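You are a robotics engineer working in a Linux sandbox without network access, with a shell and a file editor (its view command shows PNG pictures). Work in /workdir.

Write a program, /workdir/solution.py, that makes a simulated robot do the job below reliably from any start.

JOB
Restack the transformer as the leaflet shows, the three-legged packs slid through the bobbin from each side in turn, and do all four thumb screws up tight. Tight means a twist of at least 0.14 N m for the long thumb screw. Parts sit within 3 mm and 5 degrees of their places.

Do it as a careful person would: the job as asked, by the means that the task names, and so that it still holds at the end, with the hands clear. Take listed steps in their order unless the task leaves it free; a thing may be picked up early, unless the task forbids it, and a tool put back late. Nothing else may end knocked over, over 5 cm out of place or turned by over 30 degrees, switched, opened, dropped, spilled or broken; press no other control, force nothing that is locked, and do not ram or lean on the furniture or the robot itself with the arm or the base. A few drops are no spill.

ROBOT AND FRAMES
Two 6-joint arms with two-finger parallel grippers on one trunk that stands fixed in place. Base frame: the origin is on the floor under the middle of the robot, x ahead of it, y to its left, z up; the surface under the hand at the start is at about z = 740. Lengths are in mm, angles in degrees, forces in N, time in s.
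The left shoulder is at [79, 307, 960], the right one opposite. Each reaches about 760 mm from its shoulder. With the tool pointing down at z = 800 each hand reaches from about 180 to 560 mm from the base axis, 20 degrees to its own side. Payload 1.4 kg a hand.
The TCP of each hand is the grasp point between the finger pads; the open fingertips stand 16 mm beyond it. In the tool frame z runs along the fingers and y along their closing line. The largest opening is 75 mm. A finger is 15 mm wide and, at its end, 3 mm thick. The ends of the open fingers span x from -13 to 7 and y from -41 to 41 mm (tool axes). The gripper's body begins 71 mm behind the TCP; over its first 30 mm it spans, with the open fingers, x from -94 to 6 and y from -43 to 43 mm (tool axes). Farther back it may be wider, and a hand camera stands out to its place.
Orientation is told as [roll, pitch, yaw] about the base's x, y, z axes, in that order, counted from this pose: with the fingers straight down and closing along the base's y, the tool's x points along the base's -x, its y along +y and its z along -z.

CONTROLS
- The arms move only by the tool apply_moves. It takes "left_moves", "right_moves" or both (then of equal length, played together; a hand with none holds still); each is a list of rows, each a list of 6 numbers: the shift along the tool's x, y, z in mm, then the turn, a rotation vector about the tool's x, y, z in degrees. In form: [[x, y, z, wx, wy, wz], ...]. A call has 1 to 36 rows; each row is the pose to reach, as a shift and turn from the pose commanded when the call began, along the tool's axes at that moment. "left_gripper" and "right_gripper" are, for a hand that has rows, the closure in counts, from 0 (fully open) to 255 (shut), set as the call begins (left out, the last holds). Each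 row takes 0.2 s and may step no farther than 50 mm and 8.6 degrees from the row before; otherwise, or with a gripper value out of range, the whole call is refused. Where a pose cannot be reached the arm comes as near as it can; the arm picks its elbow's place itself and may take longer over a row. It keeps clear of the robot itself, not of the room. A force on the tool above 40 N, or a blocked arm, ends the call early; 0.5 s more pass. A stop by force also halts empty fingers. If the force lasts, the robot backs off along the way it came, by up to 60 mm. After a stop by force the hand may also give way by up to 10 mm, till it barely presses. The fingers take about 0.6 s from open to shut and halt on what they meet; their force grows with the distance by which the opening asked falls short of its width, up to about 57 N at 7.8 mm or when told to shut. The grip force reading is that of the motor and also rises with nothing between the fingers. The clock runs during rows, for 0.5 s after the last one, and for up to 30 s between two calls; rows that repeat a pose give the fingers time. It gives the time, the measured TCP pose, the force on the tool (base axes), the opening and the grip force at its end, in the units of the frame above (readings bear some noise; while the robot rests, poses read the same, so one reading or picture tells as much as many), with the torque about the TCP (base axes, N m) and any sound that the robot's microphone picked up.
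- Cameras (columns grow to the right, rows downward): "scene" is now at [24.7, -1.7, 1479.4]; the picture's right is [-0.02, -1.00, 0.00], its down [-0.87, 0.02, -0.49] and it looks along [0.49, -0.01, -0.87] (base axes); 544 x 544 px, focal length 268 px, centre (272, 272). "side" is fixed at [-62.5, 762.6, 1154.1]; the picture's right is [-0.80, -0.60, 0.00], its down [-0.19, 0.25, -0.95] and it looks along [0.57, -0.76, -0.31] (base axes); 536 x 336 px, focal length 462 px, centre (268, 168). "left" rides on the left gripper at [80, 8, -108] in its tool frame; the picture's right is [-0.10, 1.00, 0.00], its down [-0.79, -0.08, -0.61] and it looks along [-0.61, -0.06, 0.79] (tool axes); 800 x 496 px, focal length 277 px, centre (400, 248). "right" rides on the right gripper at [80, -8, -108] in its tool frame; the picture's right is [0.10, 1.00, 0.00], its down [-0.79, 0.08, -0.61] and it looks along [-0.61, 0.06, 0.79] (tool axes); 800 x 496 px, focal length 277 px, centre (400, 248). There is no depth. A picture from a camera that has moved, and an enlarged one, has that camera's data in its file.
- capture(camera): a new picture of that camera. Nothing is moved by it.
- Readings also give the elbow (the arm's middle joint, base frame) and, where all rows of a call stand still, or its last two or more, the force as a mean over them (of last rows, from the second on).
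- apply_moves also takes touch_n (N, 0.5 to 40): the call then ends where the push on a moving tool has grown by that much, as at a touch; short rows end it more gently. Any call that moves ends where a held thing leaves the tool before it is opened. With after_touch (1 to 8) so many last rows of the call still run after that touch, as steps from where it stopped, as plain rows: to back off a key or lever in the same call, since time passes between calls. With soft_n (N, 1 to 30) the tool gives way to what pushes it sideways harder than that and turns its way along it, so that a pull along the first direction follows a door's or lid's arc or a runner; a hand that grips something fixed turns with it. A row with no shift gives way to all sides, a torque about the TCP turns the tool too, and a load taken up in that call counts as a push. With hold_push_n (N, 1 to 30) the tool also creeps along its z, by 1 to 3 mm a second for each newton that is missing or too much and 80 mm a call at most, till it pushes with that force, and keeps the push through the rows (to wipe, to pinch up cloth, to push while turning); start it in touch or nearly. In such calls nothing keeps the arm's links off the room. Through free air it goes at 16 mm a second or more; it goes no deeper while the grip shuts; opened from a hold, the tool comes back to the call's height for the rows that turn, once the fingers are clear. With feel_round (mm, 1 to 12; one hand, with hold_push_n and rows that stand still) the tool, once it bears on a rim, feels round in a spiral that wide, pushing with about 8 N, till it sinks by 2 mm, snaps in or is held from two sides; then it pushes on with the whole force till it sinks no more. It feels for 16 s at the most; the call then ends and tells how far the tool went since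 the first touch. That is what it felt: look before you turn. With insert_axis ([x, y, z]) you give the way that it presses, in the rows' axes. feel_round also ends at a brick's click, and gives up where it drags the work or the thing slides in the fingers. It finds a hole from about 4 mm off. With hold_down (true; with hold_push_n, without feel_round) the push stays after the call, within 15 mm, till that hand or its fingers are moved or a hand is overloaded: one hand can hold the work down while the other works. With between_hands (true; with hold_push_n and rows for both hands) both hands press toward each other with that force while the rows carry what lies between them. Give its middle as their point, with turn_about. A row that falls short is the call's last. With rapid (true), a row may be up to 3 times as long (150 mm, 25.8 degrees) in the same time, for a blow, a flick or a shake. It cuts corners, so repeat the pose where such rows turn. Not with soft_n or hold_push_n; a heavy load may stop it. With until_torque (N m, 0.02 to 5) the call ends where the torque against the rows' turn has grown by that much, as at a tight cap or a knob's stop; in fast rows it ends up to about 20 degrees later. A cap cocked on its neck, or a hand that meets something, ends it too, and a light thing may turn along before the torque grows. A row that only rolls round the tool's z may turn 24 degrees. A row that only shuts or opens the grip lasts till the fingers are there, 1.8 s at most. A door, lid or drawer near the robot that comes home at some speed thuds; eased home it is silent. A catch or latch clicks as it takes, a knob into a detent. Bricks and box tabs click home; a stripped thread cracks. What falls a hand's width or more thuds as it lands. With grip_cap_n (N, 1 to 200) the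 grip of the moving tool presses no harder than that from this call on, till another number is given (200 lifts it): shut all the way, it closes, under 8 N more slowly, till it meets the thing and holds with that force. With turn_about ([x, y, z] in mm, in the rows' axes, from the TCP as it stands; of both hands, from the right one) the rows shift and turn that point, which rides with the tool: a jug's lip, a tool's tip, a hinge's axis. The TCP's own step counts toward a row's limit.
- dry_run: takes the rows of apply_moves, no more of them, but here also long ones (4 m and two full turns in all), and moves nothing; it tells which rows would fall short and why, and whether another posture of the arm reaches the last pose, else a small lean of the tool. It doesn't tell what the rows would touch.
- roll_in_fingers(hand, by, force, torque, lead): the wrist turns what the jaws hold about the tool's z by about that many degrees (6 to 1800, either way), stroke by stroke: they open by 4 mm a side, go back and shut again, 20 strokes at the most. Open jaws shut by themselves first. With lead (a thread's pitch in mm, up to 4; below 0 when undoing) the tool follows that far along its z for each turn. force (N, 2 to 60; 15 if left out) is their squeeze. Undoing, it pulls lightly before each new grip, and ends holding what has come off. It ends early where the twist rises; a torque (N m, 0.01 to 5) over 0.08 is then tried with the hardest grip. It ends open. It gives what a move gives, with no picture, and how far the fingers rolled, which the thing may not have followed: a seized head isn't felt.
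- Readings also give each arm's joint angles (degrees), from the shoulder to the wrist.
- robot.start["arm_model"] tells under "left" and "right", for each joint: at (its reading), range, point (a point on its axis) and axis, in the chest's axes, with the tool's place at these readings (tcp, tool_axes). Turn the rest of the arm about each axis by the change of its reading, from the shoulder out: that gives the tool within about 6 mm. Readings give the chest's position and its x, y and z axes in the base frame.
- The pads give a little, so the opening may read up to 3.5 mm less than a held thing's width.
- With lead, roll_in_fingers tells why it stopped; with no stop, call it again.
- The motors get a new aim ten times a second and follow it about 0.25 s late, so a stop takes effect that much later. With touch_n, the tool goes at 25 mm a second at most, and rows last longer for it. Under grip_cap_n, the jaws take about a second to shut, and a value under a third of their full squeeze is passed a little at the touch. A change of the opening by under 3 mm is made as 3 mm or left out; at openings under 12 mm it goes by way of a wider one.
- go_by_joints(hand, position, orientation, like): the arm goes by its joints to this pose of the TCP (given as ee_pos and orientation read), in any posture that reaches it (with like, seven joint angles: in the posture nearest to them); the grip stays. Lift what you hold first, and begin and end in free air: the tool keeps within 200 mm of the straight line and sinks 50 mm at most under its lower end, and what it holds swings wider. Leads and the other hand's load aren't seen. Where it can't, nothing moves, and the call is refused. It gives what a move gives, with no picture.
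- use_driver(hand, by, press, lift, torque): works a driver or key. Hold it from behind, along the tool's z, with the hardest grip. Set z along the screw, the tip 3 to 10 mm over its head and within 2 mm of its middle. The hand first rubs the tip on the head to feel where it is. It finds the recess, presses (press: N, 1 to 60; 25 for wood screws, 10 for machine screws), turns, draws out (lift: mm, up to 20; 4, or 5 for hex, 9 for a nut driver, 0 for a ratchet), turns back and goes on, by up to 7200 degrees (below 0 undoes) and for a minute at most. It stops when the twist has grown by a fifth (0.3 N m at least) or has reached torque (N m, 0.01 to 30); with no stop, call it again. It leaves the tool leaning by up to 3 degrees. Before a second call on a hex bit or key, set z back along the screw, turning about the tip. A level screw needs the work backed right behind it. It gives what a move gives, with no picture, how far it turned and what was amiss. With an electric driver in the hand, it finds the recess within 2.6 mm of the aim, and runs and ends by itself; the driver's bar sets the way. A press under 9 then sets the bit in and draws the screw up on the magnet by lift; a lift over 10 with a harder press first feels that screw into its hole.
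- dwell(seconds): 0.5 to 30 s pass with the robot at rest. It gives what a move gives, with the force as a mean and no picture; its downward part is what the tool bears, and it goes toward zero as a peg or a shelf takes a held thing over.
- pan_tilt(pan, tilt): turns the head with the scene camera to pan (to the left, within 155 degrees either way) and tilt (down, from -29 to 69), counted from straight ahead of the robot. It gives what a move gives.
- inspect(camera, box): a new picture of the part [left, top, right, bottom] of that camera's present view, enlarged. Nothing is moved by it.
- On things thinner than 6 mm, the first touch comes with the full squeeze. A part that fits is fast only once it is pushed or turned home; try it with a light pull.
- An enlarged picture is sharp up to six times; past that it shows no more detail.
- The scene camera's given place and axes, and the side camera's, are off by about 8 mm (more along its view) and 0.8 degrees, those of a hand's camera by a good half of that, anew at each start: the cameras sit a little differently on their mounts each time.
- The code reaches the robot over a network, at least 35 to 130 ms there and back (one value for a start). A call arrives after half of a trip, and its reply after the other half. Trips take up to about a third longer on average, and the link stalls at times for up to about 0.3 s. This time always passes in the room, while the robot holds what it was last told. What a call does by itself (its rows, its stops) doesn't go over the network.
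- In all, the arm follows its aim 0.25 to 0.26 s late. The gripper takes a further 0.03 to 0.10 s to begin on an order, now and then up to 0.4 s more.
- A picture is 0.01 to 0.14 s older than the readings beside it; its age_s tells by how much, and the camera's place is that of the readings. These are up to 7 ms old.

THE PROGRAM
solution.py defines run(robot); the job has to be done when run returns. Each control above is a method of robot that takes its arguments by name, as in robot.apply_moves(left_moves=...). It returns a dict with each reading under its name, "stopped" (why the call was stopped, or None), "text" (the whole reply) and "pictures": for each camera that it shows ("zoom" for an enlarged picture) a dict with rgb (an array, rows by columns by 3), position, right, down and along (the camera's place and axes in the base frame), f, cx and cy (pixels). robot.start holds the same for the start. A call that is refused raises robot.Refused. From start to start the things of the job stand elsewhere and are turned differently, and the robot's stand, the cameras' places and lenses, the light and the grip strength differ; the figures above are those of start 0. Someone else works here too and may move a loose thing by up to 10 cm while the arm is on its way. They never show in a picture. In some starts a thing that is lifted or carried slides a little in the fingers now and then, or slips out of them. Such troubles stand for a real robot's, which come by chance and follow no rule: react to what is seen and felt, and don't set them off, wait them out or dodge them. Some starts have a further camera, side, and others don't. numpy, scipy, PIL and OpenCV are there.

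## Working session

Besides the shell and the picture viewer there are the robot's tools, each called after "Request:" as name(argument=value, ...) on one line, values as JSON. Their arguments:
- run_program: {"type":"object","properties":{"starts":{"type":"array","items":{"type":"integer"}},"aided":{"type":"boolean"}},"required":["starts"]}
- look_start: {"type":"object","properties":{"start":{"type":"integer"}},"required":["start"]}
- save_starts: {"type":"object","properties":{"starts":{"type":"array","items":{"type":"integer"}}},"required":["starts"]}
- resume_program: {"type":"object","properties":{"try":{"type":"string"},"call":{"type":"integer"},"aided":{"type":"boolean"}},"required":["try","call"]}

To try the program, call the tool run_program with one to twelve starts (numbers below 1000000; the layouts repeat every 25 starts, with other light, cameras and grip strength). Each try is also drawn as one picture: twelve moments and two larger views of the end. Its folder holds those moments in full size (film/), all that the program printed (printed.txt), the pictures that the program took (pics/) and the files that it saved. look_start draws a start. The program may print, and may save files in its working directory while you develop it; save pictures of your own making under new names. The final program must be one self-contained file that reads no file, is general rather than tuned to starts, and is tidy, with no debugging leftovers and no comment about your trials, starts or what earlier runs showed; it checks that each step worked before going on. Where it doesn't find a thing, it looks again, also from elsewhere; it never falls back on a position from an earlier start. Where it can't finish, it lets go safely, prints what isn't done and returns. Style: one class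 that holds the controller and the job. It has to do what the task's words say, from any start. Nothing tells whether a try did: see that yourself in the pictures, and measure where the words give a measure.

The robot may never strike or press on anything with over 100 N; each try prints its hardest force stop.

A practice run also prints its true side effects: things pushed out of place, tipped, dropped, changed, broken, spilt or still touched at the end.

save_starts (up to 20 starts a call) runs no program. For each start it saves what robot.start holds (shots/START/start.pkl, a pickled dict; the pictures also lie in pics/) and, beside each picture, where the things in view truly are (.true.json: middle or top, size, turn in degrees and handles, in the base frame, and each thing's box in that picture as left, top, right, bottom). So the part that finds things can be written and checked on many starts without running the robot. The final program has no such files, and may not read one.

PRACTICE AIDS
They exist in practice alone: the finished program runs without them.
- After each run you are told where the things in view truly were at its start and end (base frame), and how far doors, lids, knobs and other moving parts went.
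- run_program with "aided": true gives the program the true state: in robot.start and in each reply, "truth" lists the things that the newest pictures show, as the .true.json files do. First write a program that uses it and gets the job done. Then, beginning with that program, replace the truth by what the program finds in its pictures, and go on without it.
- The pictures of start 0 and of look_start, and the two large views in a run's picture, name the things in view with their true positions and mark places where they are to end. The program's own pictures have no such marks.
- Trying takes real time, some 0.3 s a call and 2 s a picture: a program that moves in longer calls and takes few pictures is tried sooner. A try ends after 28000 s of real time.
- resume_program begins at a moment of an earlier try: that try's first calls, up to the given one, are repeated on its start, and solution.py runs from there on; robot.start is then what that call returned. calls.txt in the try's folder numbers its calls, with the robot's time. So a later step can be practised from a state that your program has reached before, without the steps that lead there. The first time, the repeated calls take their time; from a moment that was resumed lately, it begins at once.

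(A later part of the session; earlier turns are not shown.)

```bash
cd /workdir && sed -n 1,300p src/job2.py
```

```text
    # ------------------------------------------------------------ planning a grip
    def place_costs(self, hand, places, step):
        """The cost of each tool pose (step's poses by grips) for letting go; without end where the arm doesn't reach."""
        at_goal, at_entry = self.joints_for(hand, places), self.joints_for(hand, shifted(places, step["entry"] + [0, 0, 10]))
        costs = strain(at_goal) + step["costs"][:, None] - 0.7 * places[..., :3, 0] @ step["outward"]
        costs += 0.6 * (1 + places[..., 2, 2]) + np.abs(at_goal[..., 4] - 90) / 60
        if step["watched"]:
            costs += 9 * np.maximum(SIDE[hand] * places[..., 1, 2] + 0.55, 0) + 12 * np.maximum(np.abs(places[..., 2, 2]) - 0.35, 0)
        return np.where(np.minimum(reserve(at_goal), reserve(at_entry)) > 4, costs, np.inf)

    def plan(self, thing, T, step, hands=tuple(SIDE), near=None):
        """The cheapest way to take the part from T to one of the step's poses, or None."""
        x, y, _ = (inv(self.board) @ T)[:3, 3]
        cornered = thing["kind"] is SCREW and not step["watched"] and x > RACK[0] and RACK[2] - 35 < y < RACK[3] + 35
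        picks, widths, costs = grip_options(thing["kind"], T, cornered)
        goals, world, options = step["poses"], self.surroundings(without=thing), []
        if near is not None:
            costs = costs + [np.linalg.norm(twist(P, near)) / 25 for P in picks]
        for hand in hands if len(picks) and len(goals) else ():
            q = self.joints_for(hand, picks)
            able = np.flatnonzero(np.minimum(reserve(q), reserve(self.joints_for(hand, shifted(picks, 40 * way_out(picks)))) + 3) > (2 if cornered else 4))
            total = (costs + strain(q))[able] + self.place_costs(hand, goals[:, None] @ (inv(T) @ picks[able]), step) - SIDE[hand] * T[1, 3] / 800
            options += [(total[g, i], hand, able[i], g) for g, i in np.argwhere(np.isfinite(total))]

        @lru_cache(maxsize=None)
        def at_pick(hand, i):
            rooms = []
            for spare in (12, 6):
                opening = min(int(widths[i]) + spare, 75)
                room = min(self.room_at(hand, hand_bulk(opening), shifted(picks[i], d * way_out(picks[i])), world, 6) for d in (0, 14, 34))
                rooms.append((0.4 * (6 - room) + (12 - spare) / 6 if room > 1.2 else np.inf, opening))
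            return min(rooms)[0] + 1.5 * self.screened(hand, picks[i], thing["kind"], T), min(rooms)[1]

        best = None
        for cost, hand, i, g in sorted(options, key=lambda option: option[0]):
            if best and cost >= best["cost"] - 0.3:
                break
            cost += at_pick(hand, i)[0]
            if cost < (best["cost"] if best else np.inf):
                room = self.room_to_place(hand, goals[g] @ inv(T) @ picks[i], widths[i], step, world)
                if room > 1.0 and (not best or cost + 0.4 * (6 - room) < best["cost"]):
                    best = {"cost": cost + 0.4 * (6 - room), "hand": hand, "pick": picks[i], "opening": at_pick(hand, i)[1],
                            "width": widths[i], "goal": goals[g]}
        return best

    def screened(self, hand, pick, kind, T):
        """The share of a part at T that the rack or the work hides from the hand's camera over its grip."""
        eye = (shifted(pick, 30 * way_out(pick)) @ self.mount(hand))[:3, 3]
        return hidden(move(T, kind["points"][::4]), eye, self.fixed_solids()).mean()

    def room_to_place(self, hand, T, width, step, world):
        """The hand's clearance as it lets go at T; none if it hides from the scene camera what that has to watch."""
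        if step["watched"]:
            shank = step["poses"][0, :3, 3] - [(0, 0, depth) for depth in (40, 30, 20, 10)]
            if hidden(shank, self.scene_pose[:3, 3], self.arm_solids(hand, shifted(T, step["entry"]))).any():
                return 0.0
        room = self.room_at(hand, hand_bulk(min(int(width) + 7, 75)), T, world, 6)
        for opening, pose_ in ((int(width), T), (int(width), shifted(T, step["entry"])), (min(int(width) + 7, 75), shifted(T, 20 * way_out(T)))):
            if room > 0:
                room = min(room, self.room_at(hand, hand_bulk(opening), pose_, world, 6))
        return room

    def goal_for(self, step):
        """The step's cheapest pose for the part as it is held, or None."""
        hand, world = self.held["hand"], self.surroundings()
        places = step["poses"] @ inv(self.held["grip"])
        costs = self.place_costs(hand, places[:, None], step)[:, 0]
        for g in np.argsort(costs)[:np.isfinite(costs).sum()]:
            if self.room_to_place(hand, places[g], self.held["width"], step, world) > 0.5:
                return step["poses"][g]
        return None

    def free_spots(self, thing):
        """Clear places on the board within easy reach, one for each hand."""
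        taken = bulk([(self.work, ORIGIN), (RACK_SHAPE, self.board)] + self.rails + self.items(thing))["points"][:, :2]
        spots = move(self.board, [(x, y, 0) for x in range(-125, 106, 15) for y in range(-345, 346, 15)])[:, :2]
        room = np.array([np.linalg.norm(taken - spot, axis=1).min() for spot in spots])
        middles = [move(inv(self.foot_pose()), [380, 60 * SIDE[hand], TABLE_HEIGHT])[:2] for hand in SIDE]
        return [spots[np.argmin(np.linalg.norm(spots - middle, axis=1) + 12 * np.maximum(58 - room, 0))] for middle in middles]

    def step_aside(self, thing, rests, then=None):
        """A move that lays the part on the board; each pose is priced by the move that is to follow from there."""
        kind, poses, costs = thing["kind"], [], []
        for spot in self.free_spots(thing):
            for R in [turn("z", yaw) @ rest for rest in rests for yaw in range(0, kind["period"], 30)]:
                T = laid_down(kind, R, spot, self.board)
                plan = self.plan(thing, T, then) if then else {"cost": 0.0}
                if plan:
                    poses += [T @ twin for twin in twins_of(kind)]
                    costs += [plan["cost"]] * len(twins_of(kind))
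        return {"kind": kind, "poses": np.array(poses), "costs": np.array(costs), "entry": np.array([0, 0, 14.0]), "outward": np.zeros(3), "watched": False}

    def choose(self, step):
        """The part to take next, its move and the plan for that: the step itself, or else a move aside that makes the step easy."""
        kind = step["kind"]
        if not self.loose(kind):
            self.search_for(kind)
        options, aside = [], step
        for rests in (None, kind["rests"][:1], kind["rests"]):
            if rests:
                aside = self.step_aside(self.loose(kind)[0], rests, aside)
            plans = [(t, aside, self.plan(t, t["T"], aside)) for t in self.loose(kind)]
            options += [(plan["cost"] + (move_ is not step) + t.get("failures", 0), t, move_, plan) for t, move_, plan in plans if plan]
            log('  options', [round(o[0], 1) for o in options])  #D
            if options and (rests or min(option[0] for option in options) < 6):
                return min(options, key=lambda option: option[0])[1:]
        for thing in self.loose(kind):
            hand = self.nearer_hand(thing["T"][:3, 3])
            if not (self.view_from_above(hand, move(thing["T"], kind["points"][::4])) and self.look_at(hand, thing, 12)):
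                self.look_for(hand, thing)
        raise RuntimeError("no hand can take a %s" % kind["name"])

    def nearer_hand(self, point):
        return "left" if move(self.foot_pose(), point)[1] > 0 else "right"

    def loose(self, kind):
        return [t for t in self.things if t["kind"] is kind and not t["placed"]]

    def placed(self, kind):
        return [t for t in self.things if t["kind"] is kind and t["placed"]]

    def search_for(self, kind):
        """Looks for a missing part, with the scene camera and then with the hands' cameras."""
        self.survey()
        for spot in [(150, -220), (110, 0), (0, 0), (120, 220), (0, -380), (0, 380), (-130, -150), (-130, 150), (0, -200), (0, 200)]:
            if self.loose(kind):
                return
            points = move(self.board, [(spot[0] + x, spot[1] + y, BOARD_Z + 2) for x in (-20, 0, 20) for y in (-60, 0, 60)])
            hand = self.nearer_hand(points[4])
            if self.view_from_above(hand, points):
                self.notice(self.picture(hand, points, 70), 10, [kind])
        if not self.loose(kind):
            raise RuntimeError("a %s is nowhere to be seen" % kind["name"])

    # ------------------------------------------------------------ taking a part
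    def sight_board(self, hand, view, place, radius):
        """Corrects the hand's pose by all that should show round a place on the board."""
        frame = pose(None, place)
        items = [(self.work, ORIGIN), (FIXTURE, self.board)] + [(m, T) for m, T in self.rails + self.items(self.held) if np.linalg.norm(T[:3, 3] - place) < 220]
        model, spread = joined(items, view, frame), np.array([0.35, 0.35, 0.3, 0.04, 0.04, 0.05]) * radius
        starts = [frame] + search(model, [shifted(frame, k * radius * unit(view["T"][:3, 3] - place)) for k in (-0.6, -0.3, 0, 0.3, 0.6)], view, radius, keep=6)
        fit = max((refine(model, T, [view], spread, frame, (2.5, 1.6, 1.2, 0.8)) for T in starts), key=evidence)
        log('  board', round(fit["match"], 2), fit["count"], twist(fit["T"], frame))  #D
        if trusted(fit):
            self.anchor(hand, view, fit["T"] @ inv(frame))

    def look_at(self, hand, thing, radius):
        """Measures a lying part, and its neighbours, with the hand's camera; tells whether it is there, or hidden as it should be."""
        view = self.picture(hand, move(thing["T"], thing["kind"]["points"]), 55)
        self.sight_board(hand, view, thing["T"][:3, 3], radius)
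        keep(self, view, 'look')  #D
        if self.in_view(thing, view) < 0.3:
            return True
        score, T = self.refit(thing, view, radius)
        if score < (LIKELY if radius > 5 else LIKELY - 0.08):
            return False
        thing["T"] = T
        for other in self.things if radius > 5 else ():
            if other is not thing and not other["placed"] and self.in_view(other, view) > 0.6:
                score, T = self.refit(other, view, 6)
                if score > LIKELY + 0.1:
                    other["T"] = T
        self.discover(view, [thing["kind"]] if radius > 5 else [])
        return True

    def view_from_above(self, hand, points):
        """Brings the hand's camera to where it sees the points from above; tells whether there is such a place."""
        T = self.viewpoint(hand, points, lambda direction, q: strain(q) + 3 * direction[2], (190, 240), self.fixed_solids(), 30, (50, 65, 80, 90))
        if T is not None:
            self.park(OTHER[hand])
            self.travel(hand, T, 25)
        return T is not None

    def pick(self, thing, step, plan):
        """Takes the part, looking again on the way down; gives the plan as carried out, or None."""
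        hand, kind = plan["hand"], thing["kind"]
        self.park(OTHER[hand])
        if self.screened(hand, plan["pick"], kind, thing["T"]) > 0.4 and self.view_from_above(hand, move(thing["T"], kind["points"][::4])):
            if not self.look_at(hand, thing, 12):
                return self.look_for(hand, thing)
            plan = self.plan(thing, thing["T"], step, (hand,), plan["pick"])
            if plan is None:
                return None
        self.travel(hand, shifted(plan["pick"], 42 * way_out(plan["pick"])))
        self.jaws(hand, plan["opening"])
        for height, radius in ((42, 12), (16, 4)):
            if radius < 5:
                self.approach(hand, shifted(plan["pick"], height * way_out(plan["pick"])), 8 * way_out(plan["pick"]), 2.5, tries=2)
            if not self.look_at(hand, thing, radius):
                self.withdraw(hand)
                return self.look_for(hand, thing)
            earlier, plan = plan, self.plan(thing, thing["T"], step, (hand,), plan["pick"])
            if plan is None or np.linalg.norm(twist(plan["pick"], earlier["pick"])) > (25 if radius > 5 else 12):
                return self.withdraw(hand)
            if plan["opening"] != earlier["opening"]:
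                self.jaws(hand, plan["opening"])
        if not self.grasp(hand, thing, plan["pick"], plan["width"], plan["opening"]):
            return None
        self.glide(hand, shifted(plan["pick"], 35 * way_out(plan["pick"])), step=8)
        self.measure_grip(self.picture(hand, move(self.pose_of(thing), kind["points"]), 12))
        return plan

    def grasp(self, hand, thing, T, width, opening):
        """Brings the open fingers to T and shuts them on the part; tells whether they hold it."""
        self.approach(hand, T, 7 * way_out(T), (1.3, 1.3, 0.8), FINGER_MARKS[:2] * [1, 0.4, 1])
        log('  at pick', twist(self.tool_pose(hand), T))  #D
        grip = inv(T) @ thing["T"]
        grip[[0, 2], 3] = (inv(self.tool_pose(hand)) @ thing["T"])[[0, 2], 3]
        if thing["kind"] is SCREW and width == HEAD_HEIGHT:
            grip[:3, :3] = from_rotvec(np.degrees(np.cross(grip[:3, 2], [0, np.sign(grip[1, 2]), 0]))) @ grip[:3, :3]
        self.jaws(hand, 0, 7, grip_cap_n=thing["kind"]["force"])
        log('  gripped', self.opening(hand), self.reply[hand + "_grip_force"])  #D
        if not self.has_width(hand, width):
            self.jaws(hand, opening, 3)
            self.withdraw(hand)
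            return False
        thing.update(hand=hand, grip=grip, width=width, match=0.0, placed=False)
        self.held = thing
        return True

    def has_width(self, hand, width):
        return max(width - 4, 0.25) < self.opening(hand) < width + 2.5

    def withdraw(self, hand, height=35):
        self.resume_step(hand)
        T = self.tool_pose(hand)
        self.glide(hand, shifted(T, height * way_out(T)), step=10)

    def look_for(self, hand, thing):
        """Forgets a part that is not where it was, and looks round for it."""
        self.things = [t for t in self.things if t is not thing]
        self.ghosts.append(thing["T"][:3, 3])
        self.notice(self.picture(hand, thing["T"][None, :3, 3], 130), 8, [thing["kind"]])

    def measure_grip(self, view):
        """Fits the held part in the view, also if it has slid in the fingers."""
        thing, kind = self.held, self.held["kind"]
        hand, T = thing["hand"], self.pose_of(thing)
        P = self.tool_pose(hand)
        views = [crop(view, T[:3, 3], 90, self.known_solids(thing))]
        axes = np.kron(np.eye(2), P[:3, :3].T)
        loose = axes.T @ np.diag(1 / np.array([4, 1, 4, 2, kind["pivot"], 2]) ** 2) @ axes
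        fit = refine(kind, T, views, 16 * loose, None, (1.0, 0.6, 0.4, 0.3))
        if fit["match"] < 0.9 * thing["match"] or not thing["match"]:
            pivots = [P @ grip for grip in pivoted(thing["grip"], 18 if kind["pivot"] > 2 else 0)]
            need = evidence(fit) + (0.06 if thing["match"] else -0.02) * fit["count"]
            for start in [T] + search(kind, pivots, views[0], 9):
                wide = refine(kind, start, views, loose, None, (2.5, 1.6, 1.0, 0.6, 0.4, 0.3))
                if evidence(wide) > need:
                    fit = polish(kind, wide, views, loose, T)
                    need = evidence(fit)
        log('  grip', round(fit["match"], 2), fit["count"], twist(inv(P) @ fit["T"], thing["grip"]))  #D
        if fit["match"] > 0.4:
            thing["grip"], thing["match"] = inv(P) @ fit["T"], fit["match"]

    # ------------------------------------------------------------ putting a part in its place
    def sight_work(self, hand, radius):
        """A picture of the work, by which the hand's pose is corrected."""
        points = np.vstack([FOOT["points"]] + [move(self.pose_of(t), t["kind"]["points"]) for t in self.things if t["placed"] or t is self.held])
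        view = self.picture(hand, points, 2 + radius)
        fit = self.fit_foot(view, radius)
        if not trusted(dict(fit, match=fit["match"] - 0.08)):
            fit = max(fit, self.fit_foot(view, 14), key=lambda item: item["match"])
        log('  work', hand, round(fit["match"], 2), fit.get("count"), twist(fit["T"], ORIGIN))  #D
        if fit["match"] > 0.3 and np.linalg.norm(fit["T"][:3, 3]) > 1.2:
            self.anchor(hand, view, fit["T"])
            fit = self.fit_foot(view, 4)
            log('   again', round(fit["match"], 2), fit.get("count"), twist(fit["T"], ORIGIN))  #D
        if not trusted(fit):
            keep(self, view, 'nofoot')  #D
            raise RuntimeError("the foot doesn't show in the %s hand's picture" % hand)
        self.anchor(hand, view, fit["T"])
        return view

    def sight_load(self, radius):
        """Measures where the held part is over the work; a screw is seen by the other hand, since its head hides it from above."""
        thing, hand = self.held, self.held["hand"]
        if thing["kind"] is SCREW:
            views = self.two_views(OTHER[hand])
            pivots = [self.tool_pose(hand) @ T for T in pivoted(thing["grip"], 18 if radius > 5 else 6)]
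            T = self.fit_screw(thing, views, pivots, radius + 4)
            if T is None:
                raise RuntimeError("the screw doesn't show in the fingers")
            log('  grip', twist(inv(self.tool_pose(hand)) @ T, thing["grip"]))  #D
            thing["grip"] = inv(self.tool_pose(hand)) @ T
        else:
            views = [self.sight_work(hand, radius)]
            self.measure_grip(views[0])
        for view in views:  #D
            keep(self, view, 'work')  #D
        return views

    def measure_placed(self, thing, views, radius=2.0):
        """Measures where a part lies on its level in the stack; tells whether it shows there."""
        kind, T = thing["kind"], thing["T"]
        views = [crop(view, T[:3, 3], 80, self.known_solids(thing)) for view in views]
        starts = [shifted(T, (x, y, 0)) for x, y in ((0, 0), (1.2, 0), (-1.2, 0), (0, 1.5), (0, -1.5))] + search(kind, [T], views[0], radius, True, 0.3)
        fits = [refine(kind, start, views, (radius, radius, 0.01, 0.01, 0.01, 1.5 * radius), T, (1, 0.6, 0.4, 0.3)) for start in starts]
        fit = max(fits, key=evidence)
```

```bash
cd /workdir && sed -n 300,500p src/job2.py
```

```text
        fit = max(fits, key=evidence)
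        log('  placed', kind["name"], round(fit["match"], 2), fit["count"], twist(fit["T"], thing["goal"])[[0, 1, 5]])  #D
        if fit["match"] > 0.35:
            thing["T"] = fit["T"]
        return fit["match"] > 0.35

    def is_at(self, goal, tolerance):
        """Whether the held part rests within the tolerance of a pose."""
        thing = self.held
        miss = self.miss(thing["hand"], goal @ inv(thing["grip"]), move(thing["grip"], thing["kind"]["marks"]))
        log('  at', twist(self.pose_of(thing), goal), miss, truths(self.pose_of(thing)[:3, 3], 4))  #D
        return bool((miss < tolerance).all())

    def bring(self, goal, run_up, tolerance, tries=4):
        """Brings the held part to a pose by the readings."""
        thing = self.held
        return self.approach(thing["hand"], goal @ inv(thing["grip"]), run_up, tolerance, move(thing["grip"], thing["kind"]["marks"]), tries)

    def steer(self, goal, run_up, tolerance, rounds=4):
        """Brings the held part to a pose, checked by pictures; tells whether it rests there."""
        for _ in range(rounds):
            self.bring(goal, run_up, tolerance)
            self.sight_load(3)
            if self.is_at(goal, tolerance):
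                return True
        return False

    def carry(self, *goals, **options):
        self.glide(self.held["hand"], *[goal @ inv(self.held["grip"]) for goal in goals], **options)

    def side_step(self, outward):
        """A run-up from above and from one side, by which the play in the first joint of the holding arm is taken up."""
        across = turn("z", self.joints(self.held["hand"])[0])[:, 1]
        return 5 * np.copysign(1, across @ outward) * across + [0, 0, 3]

    def seat_bobbin(self, goal, entry):
        """Lowers the bobbin into the frame; from the frame's rim it is lifted and aimed anew."""
        for _ in range(6):
            self.steer(shifted(goal, entry), self.side_step((1, 0, 0)), (0.55, 0.55, 1.2), 3)
            self.carry(lifted(goal, 6), step=2.5)
            if self.pose_of(self.held)[2, 3] < goal[2, 3] + 8:
                self.carry(lifted(goal, 0.8), step=2.5)
                self.sight_load(3)
                if self.is_at(goal, 2.5):
                    return
        raise RuntimeError("the bobbin doesn't go into the frame")

    def enter_bobbin(self, goal, outward):
        """Feeds the first millimetres of a three-legged pack into the bobbin, swaying till its legs pass the flange."""
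        self.steer(shifted(goal, 35 * outward), 5 * outward + [0, 0, 0.5], (0.9, 1.6, 0.75), 3)
        sways = ((32.4, 0), (31.7, 1.4), (31, -1.4), (30.3, 1.4), (29.6, -1.4), (29, 0), (28, 0))
        self.carry(*[shifted(goal, depth * outward + [x, 0, 0]) for depth, x in sways], step=1.5)
        self.sight_load(3)
        return self.is_at(shifted(goal, 28 * outward), (1.8, 2.2, 1.6))

    def slide_in(self, goal, outward):
        """Slides a three-legged pack through the bobbin, clear of the layer below, in short moves."""
        hand, level = self.held["hand"], lifted(goal, 1.2)
        if not any(self.enter_bobbin(level, outward) for _ in range(5)):
            raise RuntimeError("a three-legged pack doesn't enter the bobbin")
        for depth in (20, 12, 4):
            station = shifted(level, depth * outward)
            self.carry(station, step=2.5)
            if not self.is_at(station, (2.5, 3.5, 2.5)):
                raise RuntimeError("a three-legged pack sticks in the bobbin")
            self.learn(hand, station @ inv(self.held["grip"]))
        self.sight_load(3)
        if not self.steer(lifted(goal, 0.9), 3.5 * outward, (0.7, 0.8, 1.0), 2) and not self.is_at(goal, (1.5, 2.5, 2.5)):
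            raise RuntimeError("a three-legged pack doesn't go all the way in")

    def lay_on_stack(self, goal, outward):
        """Brings a straight pack or a bracket over its place and up to the bobbin's flange; sets it right if it is then seen askew."""
        thing, hand, near = self.held, self.held["hand"], shifted(goal, 0.6 * outward + [0, 0, 1.0])
        run_up, tolerance = 3 * outward + [0, 0, 2.5], (0.55, 1.0, 0.9)
        self.steer(near, run_up, tolerance, 3)
        for _ in range(5):
            if not self.is_at(near, (1.2, 2.0, 1.6)):
                raise RuntimeError("a %s doesn't come to its place" % thing["kind"]["name"])
            self.carry(shifted(goal, -1.2 * outward + [0, 0, 0.8]), step=0.7)
            if not self.measure_placed(thing, self.leave(goal), 4):
                break
            if (np.abs(twist(thing["T"], goal)[[0, 1, 5]]) < (1.1, 2.2, 2.5)).all():
                return
            self.grasp(hand, thing, thing["T"] @ inv(thing["grip"]), thing["width"], thing["width"] + 8)
            if not self.held:
                break
            self.bring(near, run_up, tolerance)
            self.sight_work(hand, 3)
            self.bring(near, run_up, tolerance)
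        thing["placed"] = False
        raise RuntimeError("a %s doesn't lie in its place" % thing["kind"]["name"])

    def let_go(self):
        thing = self.held
        thing["T"] = self.pose_of(thing)
        self.held, self.retreat = None, None
        self.jaws(thing["hand"], thing["width"] + 8, 3)
        self.withdraw(thing["hand"], 25)

    def leave(self, goal):
        """Lets the part go in its place; gives a view of it from above that."""
        thing = self.held
        self.let_go()
        thing.update(placed=True, goal=goal, T=pose(turn("z", rotvec(thing["T"] @ inv(goal))[2]) @ goal[:3, :3], (*thing["T"][:2, 3], goal[2, 3])))
        view = self.sight_work(thing["hand"], 4)
        keep(self, view, 'left')  #D
        log('  TRUTH', truths(goal[:3, 3], 16))  #D
        return [view]

    def place(self, step, goal):
        """Puts the held part in its place."""
        thing, hand, outward = self.held, self.held["hand"], step["outward"]
        entry = shifted(goal, step["entry"])
        self.travel(hand, shifted(entry, 5 * outward + [0, 0, 18]) @ inv(thing["grip"]), 12)
        self.sight_load(8)
        self.steer(shifted(entry, 3 * outward + [0, 0, 3]), 4 * outward + [0, 0, 3], 2.0, 1)
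        self.retreat = shifted(entry, 4 * outward) @ inv(thing["grip"])
        if thing["kind"] is BOBBIN:
            self.seat_bobbin(goal, step["entry"])
            self.measure_placed(thing, self.leave(goal))
        elif thing["kind"] is E_PACK:
            self.slide_in(goal, outward)
            self.measure_placed(thing, self.leave(goal))
        else:
            self.lay_on_stack(goal, outward)

    def lay_down(self, aside):
        """Lays the held part on the board, at one of the move's poses."""
        thing, hand, goal = self.held, self.held["hand"], self.goal_for(aside)
        if goal is None:
            raise RuntimeError("there is no place to lay a %s down" % thing["kind"]["name"])
        self.travel(hand, lifted(goal, 22) @ inv(thing["grip"]), 12)
        view = self.picture(hand, np.vstack([FOOT["points"], move(self.pose_of(thing), thing["kind"]["points"])]), 10)
        fit = self.fit_foot(view, 8)
        if fit["match"] > 0.5:
            self.anchor(hand, view, fit["T"])
        self.measure_grip(view)
        self.bring(lifted(goal, 8), (0, 0, 6), 1.5, 2)
        self.carry(lifted(goal, 0.5), step=2.5)
        self.let_go()

    def back_off(self):
        """Finds out whether the part is still held, and takes the hands back from the work."""
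        thing = self.held
        if thing:
            hand = thing["hand"]
            self.resume_step(hand)
            self.jaws(hand, 0, 2)
            if not self.has_width(hand, thing["width"]):
                self.things, self.held = [t for t in self.things if t is not thing], None
                self.jaws(hand, thing["width"] + 8, 3)
            elif self.retreat is not None:
                self.glide(hand, self.retreat, step=3)
        self.retreat = None
        for hand in SIDE:
            if self.tool_pose(hand)[2, 3] < 110:
                if not self.holds(hand) and self.reply[hand + "_grip_force"] > 3:
                    self.resume_step(hand)
                    self.jaws(hand, self.opening(hand) + 14, 3)
                self.withdraw(hand, 25)

    def put_away(self):
        """Lays what is held on the board."""
        thing = self.held
        if thing:
            thing["match"] = 0.0
            self.measure_grip(self.picture(thing["hand"], move(self.pose_of(thing), thing["kind"]["points"]), 15))
            self.lay_down(self.step_aside(thing, thing["kind"]["rests"]))

    def recover(self):
        self.back_off()
        self.put_away()
        if self.rails:
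            self.survey()

    def do_step(self, step):
        """Takes a part of the step's kind and puts it in its place, or first lays it where it is easier to take."""
        thing, move_, plan = self.choose(step)
        log('STEP' if move_ is step else 'ASIDE', step["kind"]["name"], plan["hand"], round(plan["cost"], 1), twist(thing["T"], ORIGIN), self.joints_for(plan["hand"], plan["pick"]).round(), self.joints_for(plan["hand"], plan["goal"] @ inv(thing["T"]) @ plan["pick"]).round())  #D
        plan = self.pick(thing, move_, plan)
        if plan is None:
            thing["failures"] = thing.get("failures", 0) + 1
        elif move_ is not step:
            self.lay_down(move_)
        elif step["kind"] is SCREW:
            self.put_screw(plan["goal"])
        else:
            self.place(step, plan["goal"])
```

```bash
cd /workdir && cat src/job3.py
```

```text
    # ------------------------------------------------------------ squaring the stack
    def square_stack(self):
        """Presses the packs from both sides till their faces are flush with the frame's."""
        options = []
        for hand in SIDE:
            world = self.surroundings()
            for pitch in range(-48, 1, 8):
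                R = tool(0, pitch)[:3, :3]
                T = pose(R, [0, 0, -4 - ((FINGERTIP - PAD) @ R.T)[:, 2].min()] - R @ PAD)
                q = self.joints_for(hand, np.array([T, lifted(T, 55)]))
                if reserve(q).min() > 4 and self.room_at(hand, hand_bulk(70), T, world, 6) > 2:
                    options.append((strain(q).sum() + abs(pitch) / 40, hand, T))
        _, hand, T = min(options, key=lambda option: option[0])
        log('SQUARE', hand, self.joints_for(hand, T).round(), twist(T, ORIGIN))  #D
        self.park(OTHER[hand])
        self.travel(hand, lifted(T, 55))
        self.jaws(hand, 70)
        self.sight_work(hand, 8)
        self.approach(hand, lifted(T, 40), (0, 0, 6), 1.5, tries=2)
        self.sight_work(hand, 3)
        self.approach(hand, T, (0, 0, 6), 0.7, tries=3)
        width = self.jaws(hand, 0, 8, grip_cap_n=25)
        log('  squeezed', width, self.reply[hand + "_grip_force"], truths([0, 0, 16], 36))  #D
        self.jaws(hand, 70, 3)
        self.glide(hand, lifted(T, 55), step=10)
        self.things, self.work = [t for t in self.things if not t["kind"]["rails"]], STACK
        view = self.sight_work(hand, 5)
        self.measure_placed(next(t for t in self.things if t["kind"] is BOBBIN), [view])

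    # ------------------------------------------------------------ putting the screws in
    def post_watcher(self, hand, hole):
        """Sets the hand's camera where it sees over the hole, across the scene camera's line of sight."""
        other = OTHER[hand]
        points = np.array([(*hole[:2], z) for z in range(37, 100, 6)] + [(x, y, PLATE_Z + 1) for x in (-47, 47) for y in (-67, 67)])
        blockers = self.known_solids(self.held) + self.arm_solids(other, self.tool_pose(other)) + self.arm_solids(other, lifted(self.tool_pose(other), -25))
        ahead = unit((hole - self.scene_pose[:3, 3])[:2])

        def cost(direction, q):
            return strain(q) + 1 / (1.02 - (unit(direction[:2]) @ ahead) ** 2) + 10 * (direction[2] + 0.62) ** 2

        T = self.viewpoint(hand, points, cost, (190, 240, 310), blockers, 35, (22, 30, 38, 48))
        if T is None:
            raise RuntimeError("the %s hand's camera can't get a view of the stack" % hand)
        log('  post', hand, (T @ self.mount(hand))[:3, 3].round(), self.joints_for(hand, T).round())  #D
        self.travel(hand, T, 25)

    def two_views(self, hand):
        """The work as the hand's camera and the scene camera see it."""
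        view = self.picture("scene", np.array([(0, 0, 30.0)]))
        fit = self.fit_foot_on_board(view, [ORIGIN], 8)
        log('  scene', round(fit["match"], 2), fit["count"], twist(fit["T"], ORIGIN))  #D
        view["T"] = inv(fit["T"]) @ view["T"]
        return [self.sight_work(hand, 8), view]

    def fit_screw(self, thing, views, guesses, radius):
        """The screw's pose near the guesses, as the views show it, or None."""
        middle = guesses[len(guesses) // 2]
        views = [crop(view, move(middle, (0, 0, -25)), 55 + radius, self.known_solids(thing)) for view in views]
        starts = [middle] + [T for first, second in (views, views[::-1]) for start in search(SCREW, guesses, first, radius, keep=3)
                             for T in search(SCREW, [start], second, radius, keep=1)]
        spread = (radius, radius, radius, 6, 6, 0.1)
        fit = max((refine(SCREW, T, views, spread, middle, (2.5, 1.6, 1.0, 0.6, 0.4, 0.3)) for T in starts), key=evidence)
        fit = polish(SCREW, fit, views, spread, middle)
        log('  screw', round(fit["match"], 2), fit["count"], move(fit["T"], (0, 0, -60)), rotvec(fit["T"] @ inv(pose(turn("z", bearing(fit["T"][:3, 0])))))[:2], 'centre', move(fit["T"], (0, 0, -27)), truths(move(fit["T"], (0, 0, -27)), 14))  #D
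        return fit["T"] if fit["match"] > 0.45 and fit["count"] > 40 else None

    def bracket_hole(self, goal, views):
        """How far from the screw's goal the bracket's hole is seen; a bracket that is gone counts as loose again."""
        (bracket,), screws = ([t for t in self.placed(kind) if t["goal"][1, 3] * goal[1, 3] > 0] for kind in (BRACKET, SCREW))
        if not (self.measure_placed(bracket, views, 3) or screws or self.measure_placed(bracket, self.two_views(OTHER[self.held["hand"]]), 6)):
            bracket["placed"] = False
            raise RuntimeError("a bracket doesn't lie in its place")
        holes = move(bracket["T"], [(x, 0, 0) for x in (HOLE_X, -HOLE_X)]) - goal[:3, 3]
        return min(holes * [1, 1, 0], key=np.linalg.norm)

    def toward_arm(self, inward, across=0.0):
        """A level shift toward the holding arm's shoulder, and across that."""
        return turn("z", self.joints(self.held["hand"])[0]) @ [-inward, across, 0]

    def hover(self, goal):
        """Brings the held screw to rest just over the bracket's hole, a little short of it, since the arm slides outward where it presses."""
        tolerance = (0.8, 0.8, 1.8)
        for _ in range(7):
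            hole = self.bracket_hole(goal, self.sight_load(8))
            aim = shifted(goal, hole * max(0.5, 1 - 1 / (np.linalg.norm(hole) + 0.1)) + self.toward_arm(0.7) + [0, 0, 22.5])
            self.retreat = lifted(aim, 8) @ inv(self.held["grip"])
            if self.is_at(aim, tolerance):
                return True
            near = self.is_at(aim, (5, 5, 14))
            self.bring(aim if near else lifted(aim, 8), self.side_step((goal[0, 3], 0, 0)), tolerance if near else 2.5)
        return False

    def lower_screw(self, goal):
        """Lowers the screw in short moves, swaying where it sticks; tells whether it got deep enough to drop by itself."""
        def height():
            return self.pose_of(self.held)[2, 3] - goal[2, 3]

        start, sways = self.pose_of(self.held), [(0.7, 0), (2.2, 0), (1.5, 1.4), (1.5, -1.4), (0, 0)]
        self.carry(lifted(start, 16.3 - height()), step=1.5)
        self.is_at(lifted(start, 16.3 - start[2, 3] + goal[2, 3]), 1)  #D
        while sways and height() > 4:
            before = height()
            self.carry(shifted(goal, self.toward_arm(*sways[0]) + [0, 0, before - 3.8]), step=1.3)
            log('  lower', sways[0], round(before, 1), round(height(), 1), move(self.pose_of(self.held), (0, 0, -60)))  #D
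            if height() > before - 1.6:
                if height() < 9:
                    break
                sways.pop(0)
                self.sight_load(3)
        return height() < 10

    def put_screw(self, goal):
        """Lowers the held screw into its hole and lets it drop; from the hole's rim it is lifted and aimed anew."""
        thing, hand = self.held, self.held["hand"]
        self.travel(hand, lifted(goal, 46) @ inv(thing["grip"]), 12)
        self.post_watcher(OTHER[hand], goal[:3, 3])
        for _ in range(5):
            if self.hover(goal) and self.lower_screw(goal):
                break
            self.carry(lifted(self.pose_of(thing), goal[2, 3] + 25 - self.pose_of(thing)[2, 3]), step=3)
        else:
            raise RuntimeError("a screw doesn't go into its hole")
        self.bracket_hole(goal, self.two_views(OTHER[hand]))
        self.let_go()
        views = self.two_views(OTHER[hand])
        T = self.fit_screw(thing, views, [pose(None, (*goal[:2, 3], z)) for z in (60, 68, 76)], 8)
        for view in views:  #D
            keep(self, view, 'left')  #D
        if T is None or np.linalg.norm(move(T, (0, 0, STACK_Z - T[2, 3]))[:2] - goal[:2, 3]) > 3:
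            raise RuntimeError("a screw doesn't stand in its hole")
        thing.update(placed=True, goal=goal, T=pose(None, (*goal[:2, 3], T[2, 3])), tightened=0)

    # ------------------------------------------------------------ doing up the screws
    def head_grip(self, head, yaw, pitch):
        """The tool's pose with the pads on a standing screw's head."""
        R = tool(yaw, pitch)[:3, :3]
        return pose(R, head + [0, 0, -3 - ((FINGERTIP - PAD) @ R.T)[:, 2].min()] - R @ PAD)

    def plan_strokes(self, thing, above):
        """The hand, its lean and the headings between which it can turn the screw, and go the same way above it."""
        world, best = self.surroundings(without=thing), None
        head, yaws = np.r_[thing["goal"][:2, 3], SEATED_Z], np.arange(170, -171, -5.0)
        for hand in SIDE:
            for pitch in (-15, -24, -33, -42):
                poses = np.array([self.head_grip(head, yaw, pitch) for yaw in yaws])
                able = np.minimum(reserve(self.joints_for(hand, poses)), reserve(self.joints_for(hand, lifted(poses, above - SEATED_Z)))) > 7
                run = []
                for yaw, T, ok in zip(yaws, poses, able):
                    run = run + [yaw] if ok and self.room_at(hand, hand_bulk(OPEN_ON_HEAD), T, world, 4) > 2 else []
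                    merit = min(len(run), 40) * 5 + 1.5 * pitch
                    if len(run) > 6 and (best is None or merit > best[0]):
                        best = merit, hand, pitch, run
        if best is None:
            raise RuntimeError("no hand can turn a screw")
        return best[1], best[2], best[3][0], best[3][-1]

    def set_course(self, thing):
        """Goes through a stroke above the screw, noting at a few headings where the hand truly is; ends with the fingers round the head."""
        above = max(t["T"][2, 3] for t in self.placed(SCREW)) + 15
        hand, pitch, start, end = self.plan_strokes(thing, above + 6)
        yaws = np.linspace(end, start, 2 + int((start - end) / 70))
        course = {"hand": hand, "pitch": pitch, "axis": thing["goal"][:2, 3], "start": start, "end": end, "yaws": yaws, "fixes": []}
        log('COURSE', hand, pitch, start, end, course["axis"])  #D
        self.park(OTHER[hand])
        self.travel(hand, self.head_grip(np.r_[course["axis"], above + 6], end, pitch), 12)
        self.jaws(hand, OPEN_ON_HEAD, grip_cap_n=200)
        self.sight_work(hand, 8)
        for earlier, yaw in zip(np.r_[end, yaws], yaws):
            self.circle(course, above, earlier, yaw)
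            self.sight_head(hand, thing)
            course["fixes"].append(twist(self.fix[hand], ORIGIN))
        self.approach(hand, self.head_grip(np.r_[course["axis"], thing["T"][2, 3]], start, pitch), (0, 0, 8), 1.5, tries=3)
        return course

    def course_joints(self, course, height, yaw):
        """The joints for a grip on the head at that height and heading; the hand's correction becomes the one seen there."""
        if course["fixes"]:
            yaws = course["yaws"][:len(course["fixes"])]
            self.fix[course["hand"]] = twisted(ORIGIN, np.array([np.interp(yaw, yaws, column) for column in np.transpose(course["fixes"])]))
        return self.joints_for(course["hand"], self.head_grip(np.r_[course["axis"], height], yaw, course["pitch"]))

    def circle(self, course, height, start, end, sink=0.0, **options):
        """Turns the hand about the screw's axis, easing in and out; the wrist, which follows more slowly than the arm, is led ahead."""
        hand, n = course["hand"], int(abs(end - start) / 11) + 2
        done = np.cumsum(np.r_[0, 0.5, np.ones(n - 2), 0.5]) / (n - 1)
        arm, wrist = (np.array([self.course_joints(course, height - sink * share, start + share * (end - start))
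                                for share in np.interp(np.arange(1, n + 2) - lag, np.arange(n + 1), done)]) for lag in (0.45, 0.0))
        if not self.follow(hand, np.c_[arm[:, :3], wrist[:, 3:]], rapid=True, **options):
            raise RuntimeError("the %s arm was stopped: %s" % (hand, self.reply["stopped"]))
        tell(self, course, height - sink, end, 'circle')  #D
        if np.linalg.norm(move(self.tool_pose(hand), PAD)[:2] - course["axis"]) > 8:
            raise RuntimeError("the %s hand doesn't keep to a screw's axis" % hand)

    def sight_head(self, hand, thing):
        """Measures, with the hand's camera, how high a screw stands in its hole."""
        view = self.sight_work(hand, 5)
        axis = thing["goal"][:2, 3]
        views = [crop(view, np.r_[axis, 55], 45, self.known_solids(thing))]
        fits = [refine(SCREW, pose(None, (*axis, z)), views, (0.6, 0.6, 4, 0.7, 0.7, 0.1), None, (1.6, 1.0, 0.6, 0.4, 0.3))
                for z in np.arange(SEATED_Z, max(thing["T"][2, 3], DROPPED_Z) + 4, 1.5)]
        fit = max(fits, key=evidence)
        log('  head', round(fit["match"], 2), fit["count"], fit["T"][:3, 3], truths(np.r_[axis, 30], 14))  #D
        keep(self, view, 'head')  #D
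        if fit["match"] < 0.35:
            raise RuntimeError("a screw's head doesn't show in its place")
        thing["T"] = pose(None, (*axis, fit["T"][2, 3]))
        return fit["T"][2, 3]

    def run_down(self, course, thing):
        """Turns the screw with a light grip till its collar is on the bracket; one that doesn't sink is gripped harder and pushed."""
        hand, start, end = course["hand"], course["start"], course["end"]
        height, gain, stalls = thing["T"][2, 3], THREAD * (start - end) / 360, 0
        while height > SEATED_Z + (1.0 if stalls else 0.3):
            if stalls > 4:
                raise RuntimeError("a screw doesn't go down")
            push = min(6.0, height - SEATED_Z) if stalls or height > DROPPED_Z + 1.5 else 0.0
            strokes = 2 if push else min(int((height - SEATED_Z) / gain) + 1, int(1.2 / gain) + 1)
            for level in height - gain * np.arange(strokes):
                self.circle(course, level, start, end, gain + push, **closure(hand, HEAD_WIDTH - (6 if push else 2.5)))
                if push:
                    self.jaws(hand, OPEN_ON_HEAD, 2)
                self.circle(course, level - gain, end, start, **closure(hand, OPEN_ON_HEAD))
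            fix, before, height = self.fix[hand], height, self.sight_head(hand, thing)
            stalls = stalls + 1 if before - height < 0.35 * strokes * gain else 0
            if np.linalg.norm((twist(self.fix[hand], fix))[:2]) > 4:
                raise RuntimeError("the foot has shifted")

    def twist_felt(self, course):
        """The torque on the hand about the screw's axis, the joints' friction included."""
        hand = course["hand"]
        lever = self.tool_pose(hand)[:2, 3] - course["axis"]
        force = self.reply[hand + "_wrist_force"]
        return self.reply[hand + "_torque"][2] + (lever[0] * force[1] - lever[1] * force[0]) / 1000

    def tighten(self, course, thing):
        """Turns the screw on in short steps, with the hardest grip, till the aimed twist has been felt twice."""
        hand, start, height = course["hand"], course["start"], thing["T"][2, 3]
        steps = [(yaw, yaw - 11) for yaw in np.arange(start, course["end"] + 10, -11)]
        idle = []
        for yaw, onward in steps[:5]:
            self.circle(course, height, yaw, onward)
            idle.append(self.twist_felt(course))
        felt = 0
        for _ in range(int(540 / (11 * len(steps))) + 1):
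            self.circle(course, height, onward, start)
            self.jaws(hand, 0, 4)
            if not self.has_width(hand, HEAD_WIDTH):
                raise RuntimeError("the fingers miss a screw's head")
            for yaw, onward in steps:
                self.circle(course, height, yaw, onward)
                felt += self.twist_felt(course) - np.mean(idle) > AIMED_TWIST
                if felt == 2:
                    break
            log('  TWIST', np.round(idle, 2), round(self.twist_felt(course), 2), felt)  #D
            self.jaws(hand, OPEN_ON_HEAD, 3)
            if felt == 2:
                return
        raise RuntimeError("a screw doesn't get tight")

    def do_up(self, thing):
        """Runs a screw down and tightens it."""
        course = self.set_course(thing)
        self.run_down(course, thing)
        self.tighten(course, thing)
        if self.sight_head(course["hand"], thing) > SEATED_Z + 1.2:
            raise RuntimeError("a screw is stiff before its collar is down")
        self.withdraw(course["hand"], 22)
        thing["tightened"] += 1

    # ------------------------------------------------------------ the job
    def next_step(self):
        """The leaflet's first step that isn't done; the packs of a squared stack are no longer listed one by one."""
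        for step in leaflet_steps():
            if not (self.work is STACK and step["kind"]["rails"]):
                if not any(np.allclose(t["goal"][:3, 3], step["poses"][0, :3, 3]) for t in self.placed(step["kind"])):
                    return step
        return None

    def progress(self):
        packs = E_PACK["count"] + I_PACK["count"] + 1 if self.work is STACK else 0
        return self.ready + packs + sum(t["placed"] + t.get("tightened", 0) for t in self.things)

    def advance(self):
        """Does the next piece of the work; tells whether there was one. Each screw is tightened once more when all are tight."""
        step = self.next_step()
        if not self.ready:
            self.set_up()
        elif step is None:
            screw = min(self.placed(SCREW), key=lambda t: (t["tightened"], t.get("tries", 0), -t["T"][2, 3]))
            if screw["tightened"] == 2:
                return False
            screw["tries"] = screw.get("tries", 0) + 1
            self.do_up(screw)
        elif step["kind"] is BRACKET and self.work is not STACK:
            self.square_stack()
        else:
            self.do_step(step)
        return True

    def left_to_do(self):
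        step = self.next_step()
        if step is None:
            return "%d thumb screws are not known to be tight" % sum(not t["tightened"] for t in self.placed(SCREW))
        return "the next %s and all that follows it are not in place" % step["kind"]["name"]

    def stand_clear(self):
        """Lets go of what is still held, as low as it can, and takes both hands out of the way."""
        for act in (self.back_off, self.put_away, lambda: self.park("left"), lambda: self.park("right")):
            try:
                act()
            except self.mishaps as mishap:
                print("While standing clear:", mishap)

    def do_job(self):
        """Works through the leaflet; after a mishap it looks round and takes up the first thing that isn't done."""
        trouble, best, idle = None, 0, 0
        while idle < 12:
            try:
                if trouble:
                    self.recover()
                trouble = None
                if not self.advance():
                    break
            except self.mishaps as mishap:
                log('TROUBLE', mishap, truths(), '' if isinstance(mishap, RuntimeError) else traceback.format_exc())  #D
                trouble = str(mishap)
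            if self.progress() > best:  #D
                checkpoint(self, 'p%d' % self.progress())  #D
            best, idle = max(best, self.progress()), 0 if self.progress() > best else idle + 1
        else:
            print("Not done: %s (%s)." % (self.left_to_do(), trouble or "no grip on it worked"))
        self.stand_clear()
```

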